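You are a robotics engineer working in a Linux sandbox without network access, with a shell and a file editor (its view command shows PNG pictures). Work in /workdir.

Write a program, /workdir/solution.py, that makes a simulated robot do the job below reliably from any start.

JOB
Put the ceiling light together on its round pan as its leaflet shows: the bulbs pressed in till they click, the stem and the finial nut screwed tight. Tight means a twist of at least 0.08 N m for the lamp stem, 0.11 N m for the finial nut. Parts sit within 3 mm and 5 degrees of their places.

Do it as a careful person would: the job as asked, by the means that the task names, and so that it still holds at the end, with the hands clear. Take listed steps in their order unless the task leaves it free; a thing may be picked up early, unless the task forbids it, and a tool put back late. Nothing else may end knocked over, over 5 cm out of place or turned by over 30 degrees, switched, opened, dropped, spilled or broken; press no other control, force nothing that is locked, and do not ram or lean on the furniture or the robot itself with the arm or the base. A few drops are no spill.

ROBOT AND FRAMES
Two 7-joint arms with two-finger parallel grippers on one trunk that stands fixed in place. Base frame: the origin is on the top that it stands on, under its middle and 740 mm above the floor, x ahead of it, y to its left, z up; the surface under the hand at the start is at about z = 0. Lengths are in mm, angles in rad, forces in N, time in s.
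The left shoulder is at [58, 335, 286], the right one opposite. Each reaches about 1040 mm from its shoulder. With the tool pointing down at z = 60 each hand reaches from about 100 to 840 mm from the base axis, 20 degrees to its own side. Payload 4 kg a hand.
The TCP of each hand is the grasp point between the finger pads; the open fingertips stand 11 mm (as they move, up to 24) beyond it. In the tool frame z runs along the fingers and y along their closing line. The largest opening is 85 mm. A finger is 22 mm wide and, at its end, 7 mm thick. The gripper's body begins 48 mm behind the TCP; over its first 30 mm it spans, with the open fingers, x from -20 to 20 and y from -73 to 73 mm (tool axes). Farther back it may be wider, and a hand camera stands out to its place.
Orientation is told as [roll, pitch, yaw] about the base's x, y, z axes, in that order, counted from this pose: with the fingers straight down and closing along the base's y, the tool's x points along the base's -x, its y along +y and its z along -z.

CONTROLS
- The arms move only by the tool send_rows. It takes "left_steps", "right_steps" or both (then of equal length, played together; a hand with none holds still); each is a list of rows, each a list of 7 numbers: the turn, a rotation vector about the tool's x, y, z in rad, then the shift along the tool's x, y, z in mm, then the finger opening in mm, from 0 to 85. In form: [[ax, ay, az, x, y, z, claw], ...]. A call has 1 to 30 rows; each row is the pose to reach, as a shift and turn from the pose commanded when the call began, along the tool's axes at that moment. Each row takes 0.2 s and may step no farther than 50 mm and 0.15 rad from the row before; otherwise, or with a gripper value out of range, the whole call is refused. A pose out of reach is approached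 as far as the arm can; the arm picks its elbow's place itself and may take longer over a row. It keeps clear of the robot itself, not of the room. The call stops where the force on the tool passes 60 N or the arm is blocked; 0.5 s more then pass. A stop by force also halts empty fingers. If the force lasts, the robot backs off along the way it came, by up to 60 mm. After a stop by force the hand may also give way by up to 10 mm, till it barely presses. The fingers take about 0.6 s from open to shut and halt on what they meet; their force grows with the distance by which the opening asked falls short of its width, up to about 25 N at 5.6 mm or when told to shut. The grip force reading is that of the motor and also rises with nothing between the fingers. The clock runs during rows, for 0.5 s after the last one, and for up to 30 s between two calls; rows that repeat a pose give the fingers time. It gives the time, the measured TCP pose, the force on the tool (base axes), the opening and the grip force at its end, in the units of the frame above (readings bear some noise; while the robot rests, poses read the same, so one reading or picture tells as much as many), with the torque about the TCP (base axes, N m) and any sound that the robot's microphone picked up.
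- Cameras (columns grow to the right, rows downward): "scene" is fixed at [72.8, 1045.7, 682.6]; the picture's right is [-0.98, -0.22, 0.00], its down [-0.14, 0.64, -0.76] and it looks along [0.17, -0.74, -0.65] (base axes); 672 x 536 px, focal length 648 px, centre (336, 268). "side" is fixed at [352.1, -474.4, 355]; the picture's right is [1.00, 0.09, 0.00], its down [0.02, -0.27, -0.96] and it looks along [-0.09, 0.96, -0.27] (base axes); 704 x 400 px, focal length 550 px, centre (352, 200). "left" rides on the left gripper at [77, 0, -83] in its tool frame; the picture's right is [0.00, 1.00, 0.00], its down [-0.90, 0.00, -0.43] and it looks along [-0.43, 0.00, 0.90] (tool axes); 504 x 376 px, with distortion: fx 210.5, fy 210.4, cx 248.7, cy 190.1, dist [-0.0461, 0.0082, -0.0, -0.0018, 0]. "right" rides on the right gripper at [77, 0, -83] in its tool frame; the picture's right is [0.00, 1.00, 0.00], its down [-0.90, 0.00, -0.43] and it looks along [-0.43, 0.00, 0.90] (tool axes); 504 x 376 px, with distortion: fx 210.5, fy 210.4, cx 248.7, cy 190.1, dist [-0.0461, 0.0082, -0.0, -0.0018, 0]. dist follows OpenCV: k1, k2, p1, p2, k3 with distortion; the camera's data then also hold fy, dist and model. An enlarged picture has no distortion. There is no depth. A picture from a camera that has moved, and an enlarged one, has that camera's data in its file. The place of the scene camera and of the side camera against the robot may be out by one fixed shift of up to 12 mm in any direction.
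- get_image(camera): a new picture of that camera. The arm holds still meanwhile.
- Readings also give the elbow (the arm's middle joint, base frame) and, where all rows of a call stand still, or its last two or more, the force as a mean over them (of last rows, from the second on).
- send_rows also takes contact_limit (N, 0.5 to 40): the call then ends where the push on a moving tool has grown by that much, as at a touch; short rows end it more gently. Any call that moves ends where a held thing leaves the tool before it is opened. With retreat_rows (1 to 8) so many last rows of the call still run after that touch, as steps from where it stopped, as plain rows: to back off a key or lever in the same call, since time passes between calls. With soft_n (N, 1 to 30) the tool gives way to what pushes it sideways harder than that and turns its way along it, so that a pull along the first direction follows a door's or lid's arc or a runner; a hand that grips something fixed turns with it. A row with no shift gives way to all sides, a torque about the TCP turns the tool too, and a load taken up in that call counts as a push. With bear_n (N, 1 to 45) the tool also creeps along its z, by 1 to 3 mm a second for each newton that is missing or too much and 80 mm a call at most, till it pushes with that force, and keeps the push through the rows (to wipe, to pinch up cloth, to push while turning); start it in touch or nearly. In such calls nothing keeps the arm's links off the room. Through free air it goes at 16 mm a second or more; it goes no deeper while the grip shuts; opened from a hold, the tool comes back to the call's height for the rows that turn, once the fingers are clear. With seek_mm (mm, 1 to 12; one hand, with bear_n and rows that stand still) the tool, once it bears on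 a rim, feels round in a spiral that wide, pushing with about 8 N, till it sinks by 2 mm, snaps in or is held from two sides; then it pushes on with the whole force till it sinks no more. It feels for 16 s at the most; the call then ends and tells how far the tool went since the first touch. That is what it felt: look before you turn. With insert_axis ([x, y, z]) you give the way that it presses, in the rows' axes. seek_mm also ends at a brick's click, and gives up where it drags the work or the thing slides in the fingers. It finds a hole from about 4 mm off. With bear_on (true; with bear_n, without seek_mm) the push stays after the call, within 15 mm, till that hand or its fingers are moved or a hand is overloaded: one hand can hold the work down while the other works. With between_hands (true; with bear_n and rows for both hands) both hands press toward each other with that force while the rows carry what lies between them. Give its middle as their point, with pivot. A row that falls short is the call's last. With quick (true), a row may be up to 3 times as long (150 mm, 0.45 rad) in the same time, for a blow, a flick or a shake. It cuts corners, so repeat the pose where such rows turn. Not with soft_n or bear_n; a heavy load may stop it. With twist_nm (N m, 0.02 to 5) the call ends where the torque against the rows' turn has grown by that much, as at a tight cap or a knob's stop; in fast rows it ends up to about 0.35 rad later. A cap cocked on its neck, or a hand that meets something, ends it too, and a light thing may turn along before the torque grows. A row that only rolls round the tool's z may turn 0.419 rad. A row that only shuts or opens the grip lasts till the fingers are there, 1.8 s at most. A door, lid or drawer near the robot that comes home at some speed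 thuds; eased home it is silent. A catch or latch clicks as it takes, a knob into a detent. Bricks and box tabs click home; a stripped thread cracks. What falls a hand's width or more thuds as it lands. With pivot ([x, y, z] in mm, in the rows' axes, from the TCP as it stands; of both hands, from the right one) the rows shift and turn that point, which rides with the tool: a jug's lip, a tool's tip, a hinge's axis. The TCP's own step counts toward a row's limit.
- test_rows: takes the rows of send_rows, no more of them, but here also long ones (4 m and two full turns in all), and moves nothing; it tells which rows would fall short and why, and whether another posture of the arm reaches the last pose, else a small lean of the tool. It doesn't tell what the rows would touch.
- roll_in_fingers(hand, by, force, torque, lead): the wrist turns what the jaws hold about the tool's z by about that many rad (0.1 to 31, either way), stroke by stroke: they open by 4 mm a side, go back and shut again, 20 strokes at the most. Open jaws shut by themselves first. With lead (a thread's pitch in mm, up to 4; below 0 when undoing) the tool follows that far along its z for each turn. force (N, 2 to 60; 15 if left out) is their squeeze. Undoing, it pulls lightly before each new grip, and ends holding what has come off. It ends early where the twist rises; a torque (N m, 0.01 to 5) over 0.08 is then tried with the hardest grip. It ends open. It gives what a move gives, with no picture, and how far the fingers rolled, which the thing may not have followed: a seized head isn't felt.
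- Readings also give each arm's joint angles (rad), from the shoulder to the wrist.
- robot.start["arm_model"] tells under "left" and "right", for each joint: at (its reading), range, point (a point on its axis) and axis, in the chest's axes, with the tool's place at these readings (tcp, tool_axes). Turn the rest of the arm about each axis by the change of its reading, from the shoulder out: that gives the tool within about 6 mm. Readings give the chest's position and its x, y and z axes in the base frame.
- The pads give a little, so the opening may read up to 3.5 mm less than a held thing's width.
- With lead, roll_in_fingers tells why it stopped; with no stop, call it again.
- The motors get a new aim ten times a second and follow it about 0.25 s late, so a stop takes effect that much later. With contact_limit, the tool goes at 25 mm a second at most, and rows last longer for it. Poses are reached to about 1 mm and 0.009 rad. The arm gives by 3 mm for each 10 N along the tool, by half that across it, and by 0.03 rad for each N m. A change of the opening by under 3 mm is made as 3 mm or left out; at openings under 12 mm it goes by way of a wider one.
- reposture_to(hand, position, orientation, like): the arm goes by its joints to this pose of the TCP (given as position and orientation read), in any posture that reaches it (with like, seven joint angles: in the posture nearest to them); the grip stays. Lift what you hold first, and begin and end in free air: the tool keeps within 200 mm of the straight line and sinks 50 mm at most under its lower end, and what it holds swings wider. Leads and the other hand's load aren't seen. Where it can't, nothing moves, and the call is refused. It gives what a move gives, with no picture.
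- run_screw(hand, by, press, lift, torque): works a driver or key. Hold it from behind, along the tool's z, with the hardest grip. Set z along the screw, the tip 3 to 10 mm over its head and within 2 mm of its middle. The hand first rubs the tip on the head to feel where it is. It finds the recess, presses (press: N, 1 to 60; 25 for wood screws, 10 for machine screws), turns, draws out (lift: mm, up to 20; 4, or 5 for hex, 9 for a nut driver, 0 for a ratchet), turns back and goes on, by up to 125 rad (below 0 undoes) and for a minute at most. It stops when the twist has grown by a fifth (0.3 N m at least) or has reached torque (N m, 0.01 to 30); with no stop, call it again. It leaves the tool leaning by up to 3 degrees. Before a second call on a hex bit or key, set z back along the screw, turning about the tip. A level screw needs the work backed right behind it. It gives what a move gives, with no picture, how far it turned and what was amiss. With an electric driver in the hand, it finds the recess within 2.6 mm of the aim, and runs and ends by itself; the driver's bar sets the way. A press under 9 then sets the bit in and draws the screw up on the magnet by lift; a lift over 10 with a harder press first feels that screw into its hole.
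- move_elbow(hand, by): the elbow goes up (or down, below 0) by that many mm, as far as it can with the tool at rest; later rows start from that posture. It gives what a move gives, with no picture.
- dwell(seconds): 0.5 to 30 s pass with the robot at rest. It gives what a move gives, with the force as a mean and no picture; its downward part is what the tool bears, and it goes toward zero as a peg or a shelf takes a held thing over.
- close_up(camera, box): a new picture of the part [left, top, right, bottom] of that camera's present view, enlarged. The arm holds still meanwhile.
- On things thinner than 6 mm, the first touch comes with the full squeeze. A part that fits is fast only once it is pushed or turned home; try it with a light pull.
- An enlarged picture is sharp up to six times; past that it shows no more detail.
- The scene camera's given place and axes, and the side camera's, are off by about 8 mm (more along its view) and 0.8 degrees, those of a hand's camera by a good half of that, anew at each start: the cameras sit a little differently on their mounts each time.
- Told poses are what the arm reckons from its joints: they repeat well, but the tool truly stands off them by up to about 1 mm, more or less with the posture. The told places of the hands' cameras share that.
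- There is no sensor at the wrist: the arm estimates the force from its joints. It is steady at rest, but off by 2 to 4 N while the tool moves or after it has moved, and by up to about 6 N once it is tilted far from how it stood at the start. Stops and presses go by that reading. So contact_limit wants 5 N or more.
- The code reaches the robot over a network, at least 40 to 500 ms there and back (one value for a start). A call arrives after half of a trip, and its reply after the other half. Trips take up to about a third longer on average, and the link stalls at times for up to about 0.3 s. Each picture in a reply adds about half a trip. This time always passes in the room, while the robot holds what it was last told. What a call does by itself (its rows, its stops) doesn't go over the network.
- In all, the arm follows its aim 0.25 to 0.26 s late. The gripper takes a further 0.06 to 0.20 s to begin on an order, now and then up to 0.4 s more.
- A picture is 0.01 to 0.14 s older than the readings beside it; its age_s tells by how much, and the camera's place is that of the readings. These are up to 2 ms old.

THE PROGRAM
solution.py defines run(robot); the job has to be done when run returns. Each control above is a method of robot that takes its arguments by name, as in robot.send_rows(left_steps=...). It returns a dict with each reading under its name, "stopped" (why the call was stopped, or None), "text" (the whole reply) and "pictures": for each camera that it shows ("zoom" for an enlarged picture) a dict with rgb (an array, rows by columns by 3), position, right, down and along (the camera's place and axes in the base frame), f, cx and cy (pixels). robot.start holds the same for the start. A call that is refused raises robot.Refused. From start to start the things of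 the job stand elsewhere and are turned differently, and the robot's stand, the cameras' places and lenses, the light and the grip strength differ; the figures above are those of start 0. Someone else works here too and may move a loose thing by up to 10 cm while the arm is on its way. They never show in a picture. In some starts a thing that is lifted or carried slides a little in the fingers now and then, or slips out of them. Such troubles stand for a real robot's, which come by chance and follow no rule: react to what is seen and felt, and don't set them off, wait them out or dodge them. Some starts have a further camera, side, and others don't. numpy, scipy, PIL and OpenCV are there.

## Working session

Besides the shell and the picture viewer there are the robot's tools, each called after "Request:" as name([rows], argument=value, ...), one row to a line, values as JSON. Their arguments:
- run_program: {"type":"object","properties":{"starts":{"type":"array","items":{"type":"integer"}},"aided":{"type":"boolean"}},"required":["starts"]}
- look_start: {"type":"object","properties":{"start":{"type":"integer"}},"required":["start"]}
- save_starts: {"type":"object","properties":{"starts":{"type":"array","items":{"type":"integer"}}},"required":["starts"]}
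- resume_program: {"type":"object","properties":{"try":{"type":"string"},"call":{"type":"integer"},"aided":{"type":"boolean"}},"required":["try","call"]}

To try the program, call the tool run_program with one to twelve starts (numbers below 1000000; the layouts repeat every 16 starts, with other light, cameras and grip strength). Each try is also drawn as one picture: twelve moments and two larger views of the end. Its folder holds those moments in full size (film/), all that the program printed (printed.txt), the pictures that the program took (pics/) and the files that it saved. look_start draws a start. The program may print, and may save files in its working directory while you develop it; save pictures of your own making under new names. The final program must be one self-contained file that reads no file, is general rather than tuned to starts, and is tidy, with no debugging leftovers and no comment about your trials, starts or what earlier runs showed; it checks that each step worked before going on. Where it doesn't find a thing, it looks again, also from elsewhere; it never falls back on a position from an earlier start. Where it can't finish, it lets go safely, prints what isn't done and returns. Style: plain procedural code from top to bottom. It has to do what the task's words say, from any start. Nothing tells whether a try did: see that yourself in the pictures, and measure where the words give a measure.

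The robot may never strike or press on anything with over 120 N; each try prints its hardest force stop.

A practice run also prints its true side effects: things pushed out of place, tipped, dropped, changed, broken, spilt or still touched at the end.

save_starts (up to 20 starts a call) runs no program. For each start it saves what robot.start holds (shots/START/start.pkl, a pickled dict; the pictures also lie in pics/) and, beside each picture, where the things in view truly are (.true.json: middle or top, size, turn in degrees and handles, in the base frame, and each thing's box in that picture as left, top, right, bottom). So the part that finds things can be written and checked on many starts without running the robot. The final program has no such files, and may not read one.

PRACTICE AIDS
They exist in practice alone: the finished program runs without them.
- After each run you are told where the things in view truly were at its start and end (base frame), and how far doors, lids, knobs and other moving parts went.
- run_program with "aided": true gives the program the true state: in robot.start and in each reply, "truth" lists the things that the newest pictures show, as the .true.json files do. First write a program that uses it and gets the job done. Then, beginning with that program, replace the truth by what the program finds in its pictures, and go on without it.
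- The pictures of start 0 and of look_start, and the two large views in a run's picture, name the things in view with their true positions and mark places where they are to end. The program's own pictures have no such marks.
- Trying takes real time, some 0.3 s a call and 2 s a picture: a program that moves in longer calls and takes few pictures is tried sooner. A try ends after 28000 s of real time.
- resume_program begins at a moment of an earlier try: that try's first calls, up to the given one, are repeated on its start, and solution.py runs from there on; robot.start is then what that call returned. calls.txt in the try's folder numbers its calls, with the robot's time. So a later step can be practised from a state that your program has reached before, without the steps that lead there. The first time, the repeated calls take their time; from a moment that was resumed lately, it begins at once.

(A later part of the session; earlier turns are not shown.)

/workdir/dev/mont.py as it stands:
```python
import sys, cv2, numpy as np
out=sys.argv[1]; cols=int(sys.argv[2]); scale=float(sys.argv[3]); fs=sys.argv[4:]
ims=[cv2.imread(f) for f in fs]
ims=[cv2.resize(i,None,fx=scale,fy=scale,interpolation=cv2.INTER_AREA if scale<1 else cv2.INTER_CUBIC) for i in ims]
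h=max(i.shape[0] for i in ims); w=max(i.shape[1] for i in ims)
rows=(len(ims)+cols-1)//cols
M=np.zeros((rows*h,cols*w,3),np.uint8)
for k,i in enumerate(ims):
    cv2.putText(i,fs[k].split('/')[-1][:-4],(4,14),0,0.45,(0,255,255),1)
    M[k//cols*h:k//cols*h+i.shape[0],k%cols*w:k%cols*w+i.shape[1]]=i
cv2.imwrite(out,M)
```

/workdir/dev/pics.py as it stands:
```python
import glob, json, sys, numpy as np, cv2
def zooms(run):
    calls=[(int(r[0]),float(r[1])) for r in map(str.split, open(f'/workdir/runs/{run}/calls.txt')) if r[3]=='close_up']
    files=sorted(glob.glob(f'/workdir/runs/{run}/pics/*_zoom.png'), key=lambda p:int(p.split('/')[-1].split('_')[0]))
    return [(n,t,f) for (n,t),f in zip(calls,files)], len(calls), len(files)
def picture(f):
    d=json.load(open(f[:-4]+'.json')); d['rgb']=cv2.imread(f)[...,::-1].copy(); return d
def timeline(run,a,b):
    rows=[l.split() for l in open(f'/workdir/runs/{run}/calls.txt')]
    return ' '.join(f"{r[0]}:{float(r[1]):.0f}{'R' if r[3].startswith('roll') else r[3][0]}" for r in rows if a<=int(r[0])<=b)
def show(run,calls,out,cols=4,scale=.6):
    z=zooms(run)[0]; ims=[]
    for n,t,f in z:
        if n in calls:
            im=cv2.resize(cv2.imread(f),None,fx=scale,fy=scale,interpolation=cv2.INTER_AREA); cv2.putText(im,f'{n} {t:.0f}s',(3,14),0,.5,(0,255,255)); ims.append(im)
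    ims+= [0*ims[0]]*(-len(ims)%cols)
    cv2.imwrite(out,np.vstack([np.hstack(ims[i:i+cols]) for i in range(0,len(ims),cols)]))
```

```bash
cd /workdir && cat src/i_steps.py src/j_run.py 2>/dev/null || ls src
```

```text
# ---------------------------------------------------------------- getting about

def lift_needed(hand, poses, heights):
    """For each pose, how much higher the hand and its load must be to pass well clear of the heights."""
    points = hand_points(CLAW[hand])
    if hand in LOAD:
        points = np.vstack([points, apply(LOAD[hand]["pose"], surface(PARTS[LOAD[hand]["kind"]]["profile"], 12))])
    return np.maximum(overlap(swollen(heights, 24), poses, points) + 25, 0)


def travel(robot, hand, goal):
    """Up, across and down to the goal, high enough to clear all that stands on the way."""
    start = AIM[hand]
    way = np.array([at_height(pose, 0) for pose in [start] + across(hand, start, goal)])
    z = max(start[2, 3], goal[2, 3], min(lift_needed(hand, way, np.maximum(heights_without(), 110)).max(), 330))
    sweep = abs(heading(goal[:3, 3] - shoulder(hand)) - heading(start[:3, 3] - shoulder(hand)))
    for leg in np.array_split(way[1:], 1 + int(sweep / 1.3)):
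        unwind(robot, hand, z)
        onward = [within_reach(hand, at_height(pose, z)) for pose in leg]
        move(robot, hand, *way_to(hand, at_height(AIM[hand], z)), *onward)
    unwind(robot, hand, z)
    move(robot, hand, *way_to(hand, goal))


def park(robot, hand):
    rest = pointing_down(vec(260, 700 * SIDE[hand], 330), 0.9 * SIDE[hand])
    if norm(AIM[hand][:3, 3] - rest[:3, 3]) > 20:
        travel(robot, hand, rest)


def calibrate(robot, hand):
    set_claw(robot, hand, 85.0)
    for x, y in ((440, 200), (380, 330), (400, 50), (330, 480)):
        travel(robot, hand, pointing_down(vec(x, y * SIDE[hand], 270), 0.0, -0.55))
        if measure_mount(hand, gripper_pictures(robot, hand)):
            return park(robot, hand)
    raise Trouble(f"the {hand} camera couldn't make out its own fingers")


def survey(robot, shift):
    """Pictures of the whole table, taken by the empty hands."""
    views, hands = [], [hand for hand in HANDS if hand not in LOAD]
    for hand in HANDS:
        park(robot, hand)
    for hand in hands:
        ys = [680, 450, 225, 0, -225][:5 if len(hands) == 1 else 4 if hand == "left" else 3]
        for x, y in [(230, y) for y in ys] + [(480, y) for y in ys[::-1]]:
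            travel(robot, hand, pointing_down(vec(x, y * SIDE[hand], 300) + shift, 0.0))
            views += [picture_of(robot, hand, box) for box in ((0, 0, 292, 218), (212, 0, 504, 218))]
        park(robot, hand)
    add_table_colour(views)
    return views


# ---------------------------------------------------------------- close looks

def look_at(robot, hand, kind, pose):
    if kind == "dome":
        return look(robot, hand, apply(pose, length_of(kind) * EZ), 70)
    size = max(2 * radius_of(kind), length_of(kind) * (0.7 if kind == "stem" else 1))
    return look(robot, hand, middle(kind, pose), 20 + 1.2 * size)


def turned_about(pose, about, spin):
    return about @ frame(np.zeros(3), turn(spin)) @ inverse(about) @ pose


def glass_shows(view, pose):
    """How much yellower the picture is at a bulb's glass than at its cap."""
    cap, glass = np.log(sample(view["colour"], project(view, apply(pose, np.outer((17, 42), EZ)))) + 4) @ vec(0, 1, -1)
    return glass - cap


def sight_part(robot, hand, kind, pose):
    """The pose of a part that rests near the given one, from a close look."""
    view, outline_of, about = look_at(robot, hand, kind, pose), PARTS[kind]["outline"], frame(middle(kind, pose))
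    wide, narrow, found = grid(steps(8, 0.8), steps(8, 0.8), [0]), grid(steps(4, 0.8), steps(4, 0.8), [0]), []
    if is_lying(pose):
        rests = [pose]
        if kind == "finial" and pose[2, 2] < -0.3:    # from afar, one that lies flat can seem to rest on its nose
            flat = at_height(lying(about[:3, 3], heading(pose[:3, 2])), LYING[kind]["rest"])
            rests.append(backed(flat, length_of(kind) / 2))
        for rest, end in product(rests, (0, np.pi)):
            turns = [turned_about(rest, about, EZ * (end + a)) for a in steps(0.2, 0.05)]
            start, _ = search_part([view], outline_of, turns, wide, 3.0)
            found.append(search_part([view], outline_of, [rolled(start, a) for a in all_round(24)[:12]], narrow, 3.0))
        pose = max(found, key=lambda item: item[1] + (kind == "bulb") * glass_shows(view, item[0]))[0]
        about, depth = levelled(pose) @ frame(length_of(kind) / 2 * EZ), kind != "stem"    # a thin shaft tells no depth
        shift, spin = (2, 1.5 * depth, 2), (0.03 * depth, 0.05, 0.1)
    else:
        turns = [rolled(pose, a) for a in steps(0.1 * (kind == "reflector"), 0.025)]
        pose, _ = search_part([view], outline_of, turns, wide, 3.0)
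        tilt = 0.03 if pose[2, 2] < 0.999 and kind != "stem" else 0.004
        about, shift, spin = frame(middle(kind, pose)), (2, 2, 1.5), (tilt, tilt, 0.03)
    pose, share = fit_part([view], outline_of, pose, about, shift, spin)
    if share < 0.5 or abs(middle(kind, pose)[2] - about[2, 3]) > 10:
        raise Trouble(f"the {kind} isn't where it was")
    return pose


def held_across(hand):
    return abs(LOAD[hand]["pose"][2, 2]) < 0.6


def sight_load(robot, hand, viewer=None):
    """Measures how the held part sits in the fingers; the other hand, as viewer, tells only how it is turned."""
    load = LOAD[hand]
    blade_shows = load["kind"] == "bulb" and (viewer or held_across(hand))
    rolls = all_round(48)[:24] if blade_shows else steps(0.15 * (load["kind"] == "reflector"), 0.05)
    view = look_at(robot, viewer or hand, load["kind"], AIM[hand] @ load["pose"])
    tool = AIM[hand]
    before = tool @ load["pose"]
    along = unit(np.cross(np.cross(tool[:3, 1], before[:3, 2]), tool[:3, 1]))
    pads = frame(apply(tool, 12 * EZ), np.array([np.cross(tool[:3, 1], along), tool[:3, 1], along]).T)

    def beside_pads(eye):
        outline = PARTS[load["kind"]]["outline"](eye)
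        x, y, z = apply(load["pose"], outline[:, :3]).T
        return outline[(abs(x) > 12) | (abs(y) < load["width"] / 2 - 1) | (z > tip_of(load["width"]) + 4)]

    sideways, deepest = (3, 7) if viewer else (0, 21)
    shifts = grid(steps(7.5, 0.75), steps(sideways, 1), np.arange(-6, deepest, 0.75)) @ tool[:3, :3].T
    slid, _ = search_part([view], beside_pads, [rolled(before, roll) for roll in rolls], shifts, 3.0)
    before = frame(before[:3, 3], slid[:3, :3])
    tilts = [turned_about(before, pads, a * EY) for a in steps(0.4 if held_across(hand) else 0.16, 0.04)]
    tilted, _ = search_part([view], beside_pads, tilts, shifts, 3.0)
    spread = (1.5, 1.5 if viewer else 0.3, 1.5), (0.004, 0.02, 0.05 * (len(rolls) > 1))
    fits = [fit_part([view], beside_pads, start, pads, *spread) for start in (before, slid, tilted)]
    pose, share = fits[np.argmax([fits[0][1], fits[1][1] - 0.02, fits[2][1] - 0.06])]
    if share < 0.25:
        raise Trouble(f"the {load['kind']} can't be made out in the {hand} hand")
    if viewer:
        pose = shifted(pose, pads[:3, 3] - apply(pose @ inverse(before), pads[:3, 3]))
    load["pose"] = inverse(tool) @ pose


def sight_lamp(robot, hand, spot):
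    """Measures the pan's pose, most exactly about the spot (in the pan's frame); its height while the sockets show."""
    pan, solids = at_height(ROOM["pan"], LEVEL.get(hand, ROOM["pan"][2, 3])), [("pan", np.eye(4))] + FITTED
    held = [(LOAD[hand]["kind"], inverse(pan) @ told(hand) @ LOAD[hand]["pose"])] if hand in LOAD else []
    wide = look(robot, hand, apply(pan, 0.6 * spot[2] * EZ), 230)
    close = look(robot, hand, apply(pan, spot), 110 - spot[2] / 2)

    def whole(eye):
        return seen_of(solids, FITTED + held, eye)

    def firm(eye):
        return seen_of([(kind, seat) for kind, seat in solids if kind in ("pan", "stem")], FITTED + held, eye)

    turns, rise = [rolled(pan, a) for a in steps(0.15, 0.025)], 0.5 * (len(FITTED) < 4)
    pan, _ = search_part([wide], whole, turns, grid(steps(10, 1), steps(10, 1), [0]))
    pan, share = fit_part([wide], whole, pan, pan, (2, 2, rise), (0, 0, 0.03), (4, 3, 2))
    if share < 0.3:
        ROOM["lost"] = True
        raise Trouble("the lamp isn't where it was")
    ROOM["pan"], _ = fit_part([wide, close], firm, pan, pan, (1, 1, rise), (0, 0, 0.01), (6, 4, 3, 2))
    LEVEL[hand] = ROOM["pan"][2, 3]


# ---------------------------------------------------------------- taking and putting

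def grip(robot, hand, kind, pose, width):
    """Shuts the fingers on the part, whose pose in the tool frame is given."""
    if not -5 < set_claw(robot, hand, 0) - width < 3:
        set_claw(robot, hand, min(85, width + 2 * PLAY))
        raise Trouble(f"the {hand} hand didn't get hold of the {kind}")
    LOAD[hand] = {"kind": kind, "pose": pose, "width": opening(hand)}


def let_go(robot, hand, away):
    if hand in LOAD:
        set_claw(robot, hand, min(85, LOAD.pop(hand)["width"] + PLAY + 1))
    move(robot, hand, *way_to(hand, shifted(AIM[hand], away)))


def pick(robot, kind):
    """Takes up a part of that kind; returns the hand, and the spot to take it to first, if any."""
    for _ in range(3):
        plans = [(plan(thing), thing) for thing in LOOSE if thing["kind"] == kind]
        if not plans:
            raise Trouble(f"no {kind} was seen")
        (total, hand, hold, width, spot), thing = min(plans, key=lambda item: item[0][0])
        if total > 30:
            raise Trouble(f"neither hand can get at the {kind}")
        park(robot, OTHER[hand])
        set_claw(robot, hand, width + PLAY)
        before = thing["pose"]
        MISSED.append(levelled(before) @ hold)
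        travel(robot, hand, shifted(MISSED[-1], 70 * EZ))
        thing["pose"] = sight_part(robot, hand, kind, before)
        MISSED.pop()
        if norm(thing["pose"][:3, 3] - before[:3, 3]) < 6:
            break
    else:
        raise Trouble(f"the {kind} doesn't keep its place")
    goal, up = levelled(thing["pose"]) @ hold, EZ if is_lying(thing["pose"]) else thing["pose"][:3, 2]
    move(robot, hand, within_reach(hand, shifted(goal, 65 * up)))
    short = feel(robot, hand, goal)
    MISSED.append(goal)
    if short > 4:
        set_claw(robot, hand, min(85, width + 2 * PLAY))
        raise Trouble(f"the {hand} hand met something on its way down to the {kind}")
    grip(robot, hand, kind, inverse(shifted(goal, short * up)) @ goal @ inverse(hold), width)
    MISSED.pop()
    LOOSE[:] = [other for other in LOOSE if other is not thing]
    move(robot, hand, shifted(AIM[hand], 45 * up))
    return hand, spot


def put_down(robot, hand, spot=None):
    """Sets the held part on the table: on the spot, or else where there is room."""
    load, heights = LOAD[hand], heights_without()
    spots = free_spots(load["kind"], AIM[hand] @ load["pose"], heights) if spot is None else [spot]
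    if not spots:
        raise Trouble(f"there is no room for the {load['kind']} on the table")
    spots = np.array([rolled(spot, a) for spot in spots for a in all_round(24 if is_lying(spot) else 1)])
    goals = spots @ inverse(load["pose"])
    best = np.argmin(cost(hand, goals, load["width"], heights) + 2.5 * norm(lean_and_twist(hand, goals)[0]))
    park(robot, OTHER[hand])
    travel(robot, hand, shifted(goals[best], 30 * EZ))
    feel(robot, hand, shifted(goals[best], -10 * EZ))
    LOOSE.append({"kind": load["kind"], "pose": spots[best]})
    let_go(robot, hand, 60 * EZ)


# ---------------------------------------------------------------- from hand to hand
# One hand holds the part across its axis and sees its lower end; the other holds it along its axis.

def meeting_pose(hand):
    """A pose for the hand that grips across the part: low over bare table, with room for the other hand opposite."""
    heights, places = heights_without(), grid(np.arange(280.0, 460, 20), steps(400, 20), [80, 120, 170, 240])
    poses = {arm: np.array([pointing_down(place, SIDE[arm] * np.pi / 2, np.pi / 4) for place in places])
             for arm in HANDS}
    total = sum(cost(arm, poses[arm], 70, heights, 70) for arm in HANDS) + places[:, 2] / 100
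    return poses[hand][np.argmin(total - np.minimum(room_around(heights, places), 80) / 30)]


def crowding(crosswise, lengthwise, width):
    """For each pose of the hand that grips along the part, the cost of its nearness to the one that grips across it."""
    body, others = hand_points(width + 14), cKDTree(apply(crosswise, hand_points(width)))
    gaps = others.query([apply(pose, body[body[:, 2] < -10]) for pose in lengthwise])[0].min(1)
    return np.clip(20 - gaps, 0, None) / 2 + 0.2 * abs(lengthwise[:, :3, 1] @ crosswise[:3, 1])


def take_over(robot, giver, hold, width, side, slides=(0,)):
    """The other hand comes from that side and takes the part with that grip; the giver lets go and draws back."""
    taker, kind, held = OTHER[giver], LOAD[giver]["kind"], AIM[giver] @ LOAD[giver]["pose"]
    set_claw(robot, taker, width + 14)
    travel(robot, taker, shifted(held @ hold, 70 * side))
    view, outline_of = look_at(robot, taker, kind, held), PARTS[kind]["outline"]
    shifts = grid(steps(6, 0.5), steps(6, 0.5), [0]) @ view["camera"][:3, :3].T
    seen, _ = search_part([view], outline_of, [backed(held, slide) for slide in slides], shifts, 3.0)
    seen, share = fit_part([view], outline_of, seen, frame(middle(kind, seen)), (1, 1, 1), (0, 0, 0))
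    if share < 0.25:
        raise Trouble(f"the {taker} camera can't make out the {kind}")
    move(robot, taker, shifted(seen @ hold, 35 * side))
    short = feel(robot, taker, seen @ hold)
    if short > 4:
        raise Trouble(f"the hands didn't meet at the {kind}")
    grip(robot, taker, kind, inverse(shifted(seen @ hold, short * side)) @ seen, width)
    let_go(robot, giver, -60 * AIM[giver][:3, 2])


def hand_over(robot, giver):
    """Passes a part that is held across its axis to the other hand, in a grip that suits the lamp."""
    taker, kind = OTHER[giver], LOAD[giver]["kind"]
    park(robot, taker)
    travel(robot, giver, meeting_pose(giver))
    sight_load(robot, giver)
    tool, (grips, extra, widths) = AIM[giver], upright_grips(kind)
    held = tool @ LOAD[giver]["pose"]
    grips = shifted(grips, max(0, apply(inverse(held), apply(tool, 14 * EZ))[2] + 13 - PARTS[kind]["floor"]) * EZ)
    heights = heights_without()
    total = seat_costs(taker, kind, grips, heights).min(0) + extra + crowding(tool, held @ grips, widths[0])
    for back in (0, 70):
        total += cost(taker, shifted(held @ grips, back * held[:3, 2]), widths[0] + PLAY, heights, 0)
    take_over(robot, giver, grips[np.argmin(total)], widths[0], held[:3, 2])
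    sight_load(robot, taker, giver)
    let_go(robot, giver, -40 * AIM[giver][:3, 2])
    park(robot, giver)


def hand_back(robot, giver):
    """Passes a bulb back, blade edge-on to the other hand's camera, so that it can be handed over afresh."""
    taker = OTHER[giver]
    meeting, (grips, _, widths) = meeting_pose(taker), lying_grips("bulb")
    helds = np.array([rolled(meeting @ inverse(grips[0]), a) for a in all_round(24)])
    tools = helds @ inverse(LOAD[giver]["pose"])
    total = cost(giver, tools, widths[0], heights_without(), 0) + crowding(meeting, tools, widths[0])
    best = np.argmin(total + abs(helds[:, :3, 1] @ meeting[:3, 2]))
    travel(robot, giver, tools[best])
    take_over(robot, giver, inverse(helds[best]) @ meeting, widths[0], -meeting[:3, 2], slides=(-4, 0, 4, 8, 12, 16))
    park(robot, giver)


# ---------------------------------------------------------------- fitting a part to the lamp

def tool_for(hand, seat, z):
    """The tool's pose with its load over the seat, at that height."""
    return ROOM["pan"] @ at_height(seat, z) @ inverse(LOAD[hand]["pose"])


def hover(robot, hand, seat):
    """Brings the held part over its seat, and measures the pan and the part there."""
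    load = LOAD[hand]
    kind, way, before = load["kind"], SEATS[load["kind"]], load["pose"]
    lookout = tool_for(hand, seat, way["look"])
    if way["aside"]:
        sides = np.array([shifted(lookout, aside * lookout[:3, 1]) for aside in (way["aside"], -way["aside"])])
        lifts = lift_needed(hand, sides, heights_without())
        sides = np.array([within_reach(hand, shifted(side, lift * EZ)) for side, lift in zip(sides, lifts)])
        lookout = sides[np.argmin(lifts / 50 - ease(hand, sides))]
    travel(robot, hand, lookout)
    sight_lamp(robot, hand, at_height(seat, 140 if way["look"] > 140 else SOCKET_TOP)[:3, 3])
    if way["aside"]:
        travel(robot, hand, tool_for(hand, seat, way["look"]))
    sight_load(robot, hand)
    if kind == "bulb" and norm(load["pose"][:3, 3] - before[:3, 3]) > 7:
        raise Trouble("the bulb has slid in the fingers")
    if kind == "reflector":
        move(robot, hand, tool_for(hand, seat, way["entry"] + 4))
        sight_load(robot, hand)
        view, pan = look(robot, hand, apply(ROOM["pan"], SOCKET_TOP * EZ), 200), ROOM["pan"]
        ROOM["pan"], _ = fit_part([view], slots_outline, pan, pan, (1, 1, 0.5), (0, 0, 0.015), (4, 3, 2))


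def lower(robot, hand, z, high, limit):
    """Lowers the hand toward height z, again as long as it gives way and sinks; returns how far above z it stays."""
    for _ in range(3):
        before = AIM[hand][2, 3]
        feel(robot, hand, at_height(AIM[hand], z - 9), limit)
        if AIM[hand][2, 3] < z + high or AIM[hand][2, 3] > before - 1:
            break
    return AIM[hand][2, 3] - z


def set_on_lamp(robot, hand, seat):
    """Lowers the held part to its seat; while it stays high, tries again a little to the side."""
    kind = LOAD[hand]["kind"]
    way = SEATS[kind]
    for k in range(way["tries"]):
        above = tool_for(hand, shifted(seat, way["slack"] * np.sqrt(k) * level(2.4 * k)), way["entry"])
        move(robot, hand, within_reach(hand, at_height(above, AIM[hand][2, 3])), above)
        high = lower(robot, hand, above[2, 3] - way["entry"] + way["z"], way["high"], 11 if kind == "bulb" else 6)
        if high < -6:
            break
        if high < way["high"]:
            return
        move(robot, hand, at_height(AIM[hand], max(above[2, 3], AIM[hand][2, 3] + 4)))
    raise Trouble(f"the {kind} didn't go down into its place")


def slide_lamp(robot, hand, shift):
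    """Slides the lamp on the table by the held reflector, whose holes sit over the sockets."""
    if shift.any():
        start = shifted(AIM[hand], 2 * EZ)
        move(robot, hand, start)
        feel(robot, hand, shifted(start, shift), 15)
        ROOM["pan"] = shifted(ROOM["pan"], (AIM[hand] - start)[:3, 3] * vec(1, 1, 0))


def press_home(robot, hand):
    for limit in (18, 26, 30):
        feel(robot, hand, shifted(AIM[hand], -9 * EZ), limit)
        if "snap" in HEARD:
            return
    raise Trouble("the bulb didn't click")


def screw_tight(robot, hand):
    """Screws down the part that stands on its thread, till the twist rises to its torque at the thread's end.
    The strokes are short, since in long ones the arm wanders and drags the lamp."""
    load, side, turned = LOAD.pop(hand), heading(AIM[hand][:3, 0]), 0
    kind, torque = load["kind"], SCREWED[load["kind"]]["torque"]
    z = AIM[hand][2, 3] - max(0, inverse(load["pose"])[2, 3] - tip_of(load["width"]) - PARTS[kind]["floor"])
    for _ in range(32):
        reply = take_readings(robot.roll_in_fingers(hand=hand, by=1.5, force=20, lead=1.5, torque=torque))
        AIM[hand], CLAW[hand], turned = told(hand), opening(hand), turned + reply["fingers rolled"]
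        if "torque asked" in str(reply["stopped"]) and turned > SCREWED[kind]["turn"]:
            return
        move(robot, hand, pointing_down(vec(*ROOM["pan"][:2, 3], z - 0.2 * turned), side))
    raise Trouble(f"the {kind} didn't come tight")


def check_seated(robot, hand):
    """Looks at the part just let go; if it isn't at its seat, it counts as loose again."""
    kind, seat = FITTED[-1]
    sight_lamp(robot, hand, seat[:3, 3])
    pose = sight_part(robot, hand, kind, ROOM["pan"] @ seat)
    if norm(pose[:3, 3] - apply(ROOM["pan"], seat[:3, 3])) > 6:
        FITTED.pop()
        LOOSE.append({"kind": kind, "pose": pose})


def fit_load(robot, hand):
    """Puts the held part in its place on the lamp and makes sure of it."""
    kind = LOAD[hand]["kind"]
    park(robot, OTHER[hand])
    seat = seats(kind)[seat_costs(hand, kind, inverse(LOAD[hand]["pose"])[None], heights_without()).argmin()]
    MISSED.append(tool_for(hand, seat, seat[2, 3]))
    hover(robot, hand, seat)
    HEARD.clear()
    set_on_lamp(robot, hand, seat)
    if kind == "reflector":
        slide_lamp(robot, hand, handier_place(hand))
    if kind == "bulb" and "snap" not in HEARD:
        press_home(robot, hand)
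    if kind in SCREWED:
        screw_tight(robot, hand)
        seat = at_height(seat, SCREWED[kind]["z"])
    FITTED.append((kind, seat))
    MISSED.clear()
    let_go(robot, hand, 70 * EZ)
    if kind in ("reflector", "dome", "ring"):
        check_seated(robot, hand)


# ---------------------------------------------------------------- the job

ORDER = ["reflector", "bulb", "bulb", "bulb", "stem", "dome", "ring", "finial"]
NAMES = {"stem": "lamp stem", "dome": "dome shade", "ring": "trim ring", "finial": "finial nut"}
FAULTS = (Trouble, ValueError, LookupError)    # a step went wrong, or a picture or a reading made no sense


def begin(robot):
    take_readings(robot.start)
    for hand in HANDS:
        picture = robot.start["pictures"][hand]
        AIM[hand], CLAW[hand] = told(hand), 85.0
        LENS[hand] = {"size": vec(*picture["rgb"].shape[1::-1]), "centre": vec(picture["cx"], picture["cy"]),
                      "f": picture["f"]}


def back_off(robot):
    """Draws both hands clear of the work and parks those that are empty."""
    if len(LOAD) > 1:
        giver = next(iter(LOAD))
        let_go(robot, giver, -60 * AIM[giver][:3, 2])
    for hand in HANDS:
        if hand not in LOAD and CLAW[hand] < 1:
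            set_claw(robot, hand, 30)
        if AIM[hand][2, 3] < 290:
            away = -AIM[hand][:3, 2] if hand not in LOAD and AIM[hand][2, 3] > 200 else EZ
            play(robot, hand, way_to(hand, shifted(AIM[hand], 60 * away)))
        if hand not in LOAD:
            park(robot, hand)


def take_stock(robot, setbacks):
    """Backs off and looks at the table anew. A bulb is gripped afresh; a part that keeps giving trouble is put down."""
    back_off(robot)
    for hand in HANDS:
        if hand not in MOUNT:
            calibrate(robot, hand)
    for hand in list(LOAD):
        if LOAD[hand]["kind"] == "bulb" and not held_across(hand):
            hand_back(robot, hand)
    if LOAD and setbacks % 3 == 0:
        put_down(robot, next(iter(LOAD)))
    shift = 30 * level(2.2 * setbacks) * (setbacks > 0)
    if not LOAD:
        map_table(survey(robot, shift), ORDER[len(FITTED):])
    elif ROOM.get("lost"):
        find_pan(survey(robot, shift))


def work(robot):
    """Does the next thing that the job needs."""
    holder = next(iter(LOAD), None)
    if holder is None:
        hand, spot = pick(robot, ORDER[len(FITTED)])
        if spot is not None:
            put_down(robot, hand, spot)
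    elif held_across(holder):
        hand_over(robot, holder)
    else:
        fit_load(robot, holder)


def finish(robot):
    """Leaves the hands empty and clear, and tells what isn't done."""
    for _ in range(3):
        with suppress(*FAULTS, robot.Refused):
            back_off(robot)
            if not LOAD:
                break
            put_down(robot, next(iter(LOAD)))
    if len(FITTED) < len(ORDER):
        print("Not fitted:", ", ".join(NAMES.get(kind, kind) for kind in ORDER[len(FITTED):]))


def run(robot):
    begin(robot)
    setbacks, turns, unsure = 0, 0, True
    while len(FITTED) < len(ORDER) and setbacks < 9 and turns < 24 and NOW["t"] < TIME_LIMIT:
        done, turns = len(FITTED), turns + 1
        try:
            if unsure:
                take_stock(robot, setbacks)
            unsure = False
            work(robot)
        except (*FAULTS, robot.Refused) as trouble:
            print("Setback:", trouble)
            setbacks, unsure = setbacks + 1, True
        if len(FITTED) > done:
            setbacks, turns = 0, 0
    finish(robot)
```

```bash
cd /workdir && P=runs/043_start204/pics && python3 dev/mont.py /tmp/m204.png 3 0.7 $P/372_zoom.png $P/400_zoom.png $P/401_zoom.png $P/445_zoom.png $P/446_zoom.png $P/513_zoom.png; for s in 203 204 205 206 207 208 209 210 211 212; do echo $s $(cat runs/043_start$s/printed.txt | tr '\n' '|'); done
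```

```text
203
204 Setback: the left hand met something on its way down to the bulb|
205 Setback: the bulb didn't go down into its place|
206 Setback: the bulb didn't go down into its place|
207 Setback: the right hand didn't get hold of the finial|
208 Setback: the reflector slipped out of the right hand|Setback: no ring was seen|
209 Setback: the reflector slipped out of the left hand|Setback: the reflector slipped out of the left hand|
210 Setback: the finial didn't go down into its place|Setback: the finial didn't go down into its place|Setback: the finial didn't go down into its place|
211
212 Setback: the bulb didn't go down into its place|
```

View /tmp/m204.png

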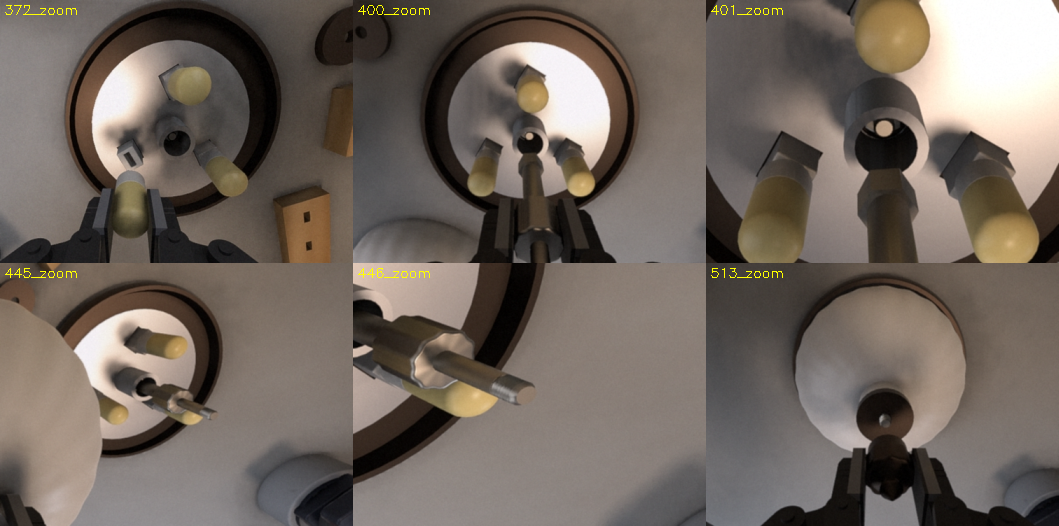

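```bash
cd /workdir && grep -n -A10 "^SEATS\|^SCREWED" solution.py | head -50; python3 - <<'E'
import sys; sys.path.insert(0,'dev')
from pics import *
for s in (210,205,206,212,207,208,209,204):
    run=f'043_start{s}'
    z,a,b=zooms(run)
    print(s,a,b,' '.join(f'{n}' for n,t,f in z))
print(timeline('043_start210',440,631))
E
```

```text
585:SEATS = {"reflector": dict(z=8, entry=34, look=100, aside=140, rise=45, high=3.5, tries=12, slack=0.65),
586-         "bulb": dict(z=18.8, entry=34, look=62, aside=0, rise=45, high=7, tries=6, slack=1.25),
587-         "stem": dict(z=20, entry=52, look=80, aside=0, rise=60, high=3.5, tries=10, slack=0.9),
588-         "dome": dict(z=8, entry=52, look=170, aside=210, rise=150, high=3.5, tries=10, slack=1.2),
589-         "ring": dict(z=126, entry=145, look=200, aside=0, rise=60, high=7.5, tries=10, slack=0.9),
590-         "finial": dict(z=139, entry=145, look=175, aside=0, rise=36, high=3.5, tries=10, slack=0.8)}
591-
592-# Per kind that is screwed on: the twist to tighten it with, the least turn that this takes, and its height then.
593:SCREWED = {"stem": dict(torque=0.15, turn=12, z=16.7), "finial": dict(torque=0.18, turn=22, z=134)}
594-
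595-
596-def length_of(kind):
597-    return PARTS[kind]["profile"][-1][0]
598-
599-
600-def radius_of(kind):
601-    return max(radius for _, radius in PARTS[kind]["profile"])
602-
603-
210 127 127 15 16 17 25 26 27 33 34 37 38 41 42 45 46 49 50 53 54 57 58 61 62 67 68 71 72 75 76 79 80 83 84 87 88 97 107 108 111 113 114 119 120 121 133 141 146 152 163 164 165 174 181 186 192 198 199 200 210 217 222 228 234 235 236 246 253 254 255 287 294 295 298 307 308 309 314 321 322 323 328 329 330 339 347 351 357 364 365 366 410 411 412 456 457 458 510 511 514 515 518 519 522 523 526 527 530 531 534 535 538 539 544 545 548 549 552 553 556 557 560 561 564 565 574 581 582 583
205 98 98 13 14 15 23 24 25 31 32 35 36 39 40 43 44 47 48 51 52 55 56 59 60 65 66 69 70 73 74 77 78 81 82 85 86 95 102 103 106 108 109 114 115 116 126 133 139 145 151 152 153 162 184 192 197 203 209 210 211 220 224 232 236 242 252 253 254 282 292 296 302 310 311 312 322 329 330 331 363 370 371 374 379 380 381 389 398 399 400 405 406 407 411 419 424 430 437 438 439
206 99 99 14 15 16 26 27 28 36 37 40 41 44 45 50 51 54 55 58 59 62 63 66 67 72 73 76 77 80 81 86 87 90 91 94 95 102 109 110 113 115 116 121 122 123 130 138 144 150 157 158 159 191 202 207 213 220 221 222 234 248 255 260 266 273 274 275 285 299 306 311 317 324 325 326 340 347 348 349 381 389 390 393 398 399 400 405 412 413 414 419 420 421 425 444 452 457 463 470 471 472
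212 97 97 13 14 15 25 26 27 35 36 39 40 43 44 49 50 53 54 57 58 61 62 65 66 71 72 75 76 79 80 85 86 89 90 93 94 100 108 109 112 114 115 120 121 122 129 137 142 148 155 156 157 167 175 180 186 195 196 197 229 242 247 253 262 263 264 280 287 292 298 306 307 308 322 329 330 331 363 370 371 374 387 388 389 394 401 402 403 408 409 410 414 432 440 444 450 457 458 459
207 123 123 12 13 14 28 29 30 33 34 35 42 43 46 47 50 51 56 57 60 61 64 65 68 69 72 73 78 79 82 83 86 87 92 93 96 97 100 101 108 116 117 120 122 123 128 129 130 137 146 152 158 165 166 167 181 189 194 200 209 210 211 223 231 236 242 249 250 251 260 267 268 269 301 309 310 313 322 323 324 329 336 337 338 348 349 350 354 373 384 385 388 389 392 393 398 399 402 403 406 407 410 411 414 415 420 421 424 425 428 429 432 433 436 437 440 441 449 468 475 480 486 493 494 495
208 149 149 15 16 17 29 30 31 39 40 43 44 47 48 53 54 57 58 61 62 65 66 69 70 75 76 79 80 83 84 89 90 93 94 97 98 107 122 123 126 127 130 131 136 137 140 141 144 145 148 149 152 153 158 159 162 163 166 167 172 173 176 177 180 181 190 197 198 201 203 204 211 212 213 217 225 230 236 243 244 245 259 273 280 285 291 298 299 300 309 325 333 338 344 353 354 355 369 376 377 378 410 418 419 422 431 432 433 439 440 443 444 447 448 453 454 457 458 461 462 465 466 469 470 475 476 479 480 483 484 487 488 491 492 495 496 503 510 511 512 517 518 519 523 543 551 556 562 569 570 571
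209 149 149 14 15 16 28 29 30 38 39 42 43 46 47 52 53 56 57 60 61 64 65 68 69 74 75 78 79 82 83 88 89 92 93 96 97 104 117 118 121 122 125 126 131 132 135 136 139 140 143 144 147 148 153 154 157 158 161 162 165 166 169 170 173 174 181 194 195 198 199 202 203 208 209 212 213 216 217 220 221 224 225 230 231 234 235 238 239 244 245 248 249 252 253 260 268 269 272 274 275 280 281 282 286 294 298 304 311 312 313 332 346 353 357 363 372 373 374 387 400 407 411 417 424 425 426 437 444 445 446 483 490 491 494 499 500 501 505 512 513 514 519 520 521 525 533 538 544 550 551 552
204 119 119 13 14 15 25 26 27 35 36 39 40 43 44 47 48 51 52 55 56 59 60 63 64 69 70 73 74 77 78 83 84 87 88 91 92 101 110 111 114 116 117 122 123 124 134 141 147 153 159 160 161 173 180 185 191 197 198 199 209 221 222 225 226 229 230 235 236 239 240 243 244 247 248 251 252 257 258 261 262 267 268 271 272 275 276 279 280 287 302 310 314 320 329 330 331 347 356 357 358 390 397 398 401 406 407 408 416 423 424 425 430 431 432 438 446 450 456 463 464 465
440:779s 441:780s 442:781s 443:782s 444:783s 445:784s 446:785s 447:786s 448:786s 449:787s 450:788s 451:790s 452:790s 453:791s 454:795s 455:796s 456:796c 457:796c 458:796c 459:798s 460:799s 461:800s 462:802s 463:803s 464:804s 465:806s 466:806s 467:807s 468:808s 469:809s 470:810s 471:811s 472:812s 473:813s 474:814s 475:815s 476:816s 477:817s 478:818s 479:819s 480:820s 481:821s 482:822s 483:823s 484:824s 485:825s 486:826s 487:827s 488:828s 489:829s 490:830s 491:831s 492:832s 493:833s 494:834s 495:835s 496:836s 497:837s 498:838s 499:839s 500:842s 501:843s 502:846s 503:848s 504:849s 505:853s 506:857s 507:859s 508:861s 509:862s 510:862c 511:862c 512:864s 513:865s 514:865c 515:865c 516:868s 517:869s 518:869c 519:869c 520:871s 521:872s 522:872c 523:872c 524:875s 525:875s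 526:875c 527:876c 528:878s 529:879s 530:879c 531:879c 532:881s 533:882s 534:882c 535:882c 536:885s 537:885s 538:886c 539:886c 540:888s 541:889s 542:891s 543:892s 544:892c 545:892c 546:895s 547:896s 548:896c 549:896c 550:899s 551:900s 552:900c 553:900c 554:902s 555:903s 556:903c 557:903c 558:906s 559:907s 560:907c 561:907c 562:909s 563:910s 564:910c 565:910c 566:912s 567:913s 568:944s 569:948s 570:949s 571:952r 572:956s 573:958s 574:958c 575:958s 576:963s 577:965s 578:965s 579:969s 580:969s 581:970c 582:970c 583:970c 584:972s 585:973s 586:980R 587:982s 588:990R 589:992s 590:1000R 591:1003s 592:1010R 593:1013s 594:1020R 595:1023s 596:1031R 597:1034s 598:1041R 599:1044s 600:1051R 601:1054s 602:1061R 603:1064s 604:1072R 605:1074s 606:1082R 607:1084s 608:1092R 609:1095s 610:1102R 611:1105s 612:1112R 613:1114s 614:1122R 615:1125s 616:1132R 617:1135s 618:1142R 619:1145s 620:1153R 621:1155s 622:1163R 623:1166s 624:1173R 625:1176s 626:1190R 627:1191s 628:1192s 629:1196s 630:1200s 631:1200s
```

```bash
cd /workdir && python3 - <<'E'
import sys; sys.path.insert(0,'dev')
from pics import *
show('043_start210',[339,347,351,357,364,365,366,410,411,412,456,457,458,574,581,582,583],'/tmp/m210.png',5,.6)
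print(timeline('043_start210',325,460))
E
```

```text
325:636s 326:637s 327:638s 328:638c 329:638c 330:639c 331:643s 332:646s 333:646s 334:648s 335:649s 336:652s 337:656s 338:659s 339:659c 340:660s 341:665s 342:666s 343:667s 344:674s 345:675s 346:676s 347:676c 348:677s 349:682s 350:683s 351:683c 352:684s 353:687s 354:689s 355:691s 356:692s 357:692c 358:693s 359:698s 360:701s 361:702s 362:705s 363:706s 364:706c 365:706c 366:707c 367:708s 368:709s 369:711s 370:711s 371:712s 372:714s 373:714s 374:715s 375:716s 376:717s 377:718s 378:719s 379:720s 380:721s 381:722s 382:723s 383:724s 384:725s 385:726s 386:727s 387:728s 388:729s 389:730s 390:731s 391:732s 392:733s 393:734s 394:735s 395:736s 396:737s 397:738s 398:739s 399:740s 400:741s 401:742s 402:743s 403:744s 404:745s 405:746s 406:746s 407:748s 408:750s 409:750s 410:750c 411:750c 412:751c 413:752s 414:753s 415:754s 416:755s 417:756s 418:757s 419:758s 420:759s 421:760s 422:761s 423:762s 424:763s 425:764s 426:765s 427:766s 428:767s 429:768s 430:769s 431:770s 432:771s 433:772s 434:773s 435:774s 436:775s 437:776s 438:777s 439:778s 440:779s 441:780s 442:781s 443:782s 444:783s 445:784s 446:785s 447:786s 448:786s 449:787s 450:788s 451:790s 452:790s 453:791s 454:795s 455:796s 456:796c 457:796c 458:796c 459:798s 460:799s
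```

View /tmp/m210.png

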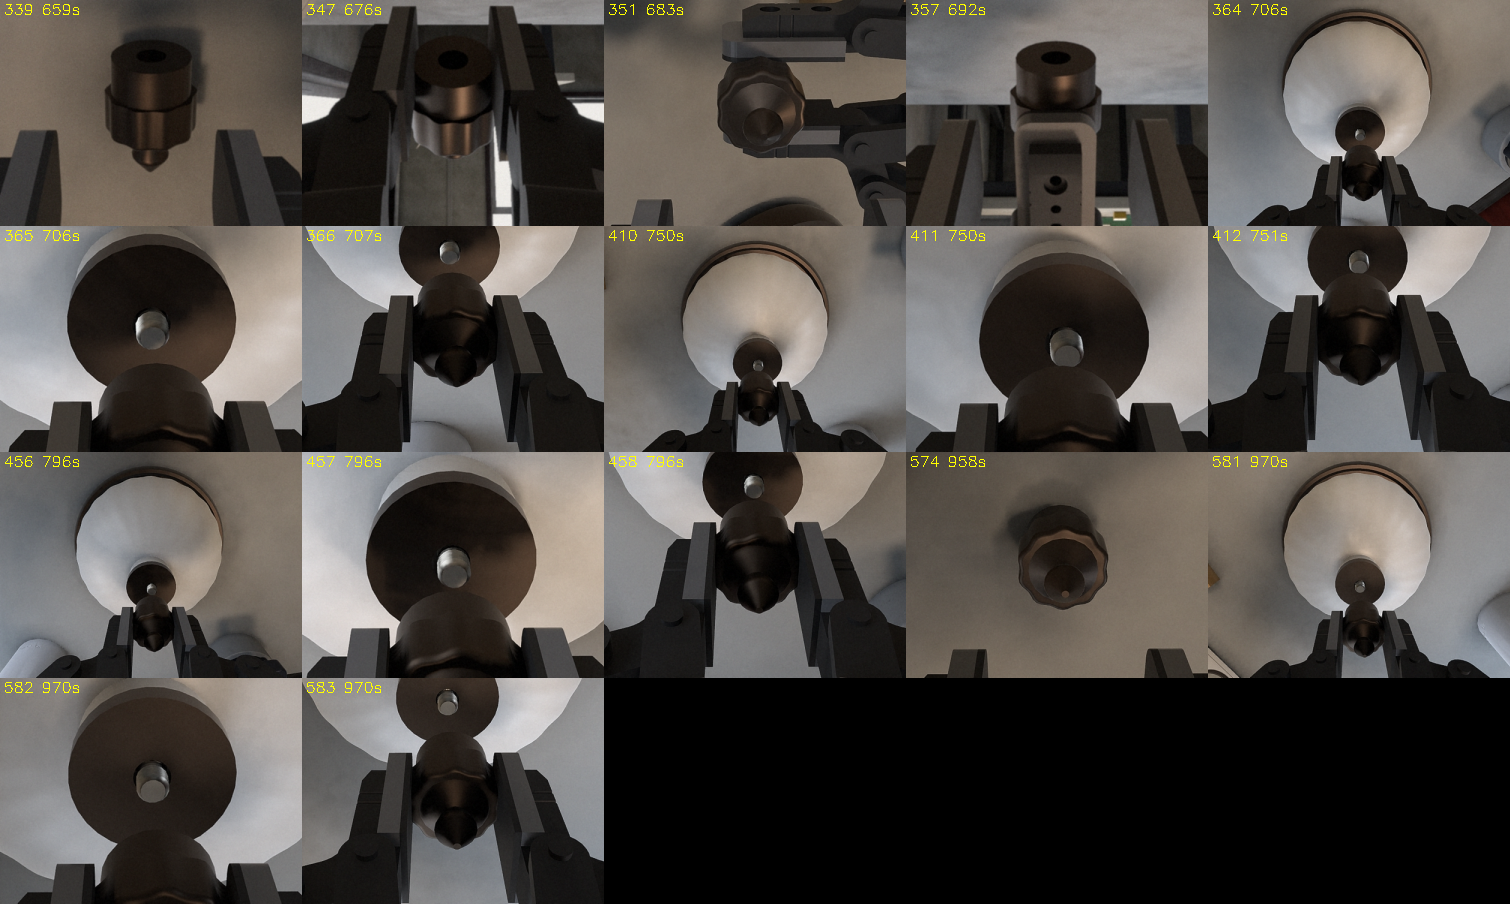

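```bash
cd /workdir && python3 - <<'E'
import sys; sys.path.insert(0,'dev')
from pics import *
show('043_start208',[107,190,197,422,431,432,433,503,510],'/tmp/m208.png',5,.5)
show('043_start209',[104,181,260,268,269,272],'/tmp/m209.png',5,.5)
show('043_start205',[151,152,153,162,184,192,197,203,209,210,211,220,224,232,236,242,252,253,254,282],'/tmp/m205.png',5,.5)
import cv2, numpy as np
cv2.imwrite('/tmp/mm.png',np.vstack([cv2.imread('/tmp/m208.png'),cv2.imread('/tmp/m209.png')]))
print(timeline('043_start208',100,125)); print(timeline('043_start209',100,120)); print(timeline('043_start209',178,196))
E
```

```text
100:139s 101:169s 102:173s 103:178s 104:179s 105:182r 106:184s 107:184c 108:185s 109:190s 110:191s 111:192s 112:193s 113:194s 114:195s 115:200s 116:204s 117:205s 118:211r 119:212s 120:215s 121:216s 122:216c 123:216c 124:218s 125:219s
100:171s 101:175s 102:180s 103:181s 104:182c 105:183s 106:188s 107:189s 108:190s 109:192s 110:193s 111:194s 112:198s 113:202s 114:203s 115:206s 116:206s 117:206c 118:207c 119:209s 120:210s
178:297s 179:301s 180:302s 181:302c 182:303s 183:308s 184:310s 185:310s 186:311s 187:313s 188:314s 189:319s 190:324s 191:325s 192:328s 193:329s 194:329c 195:329c 196:332s
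```

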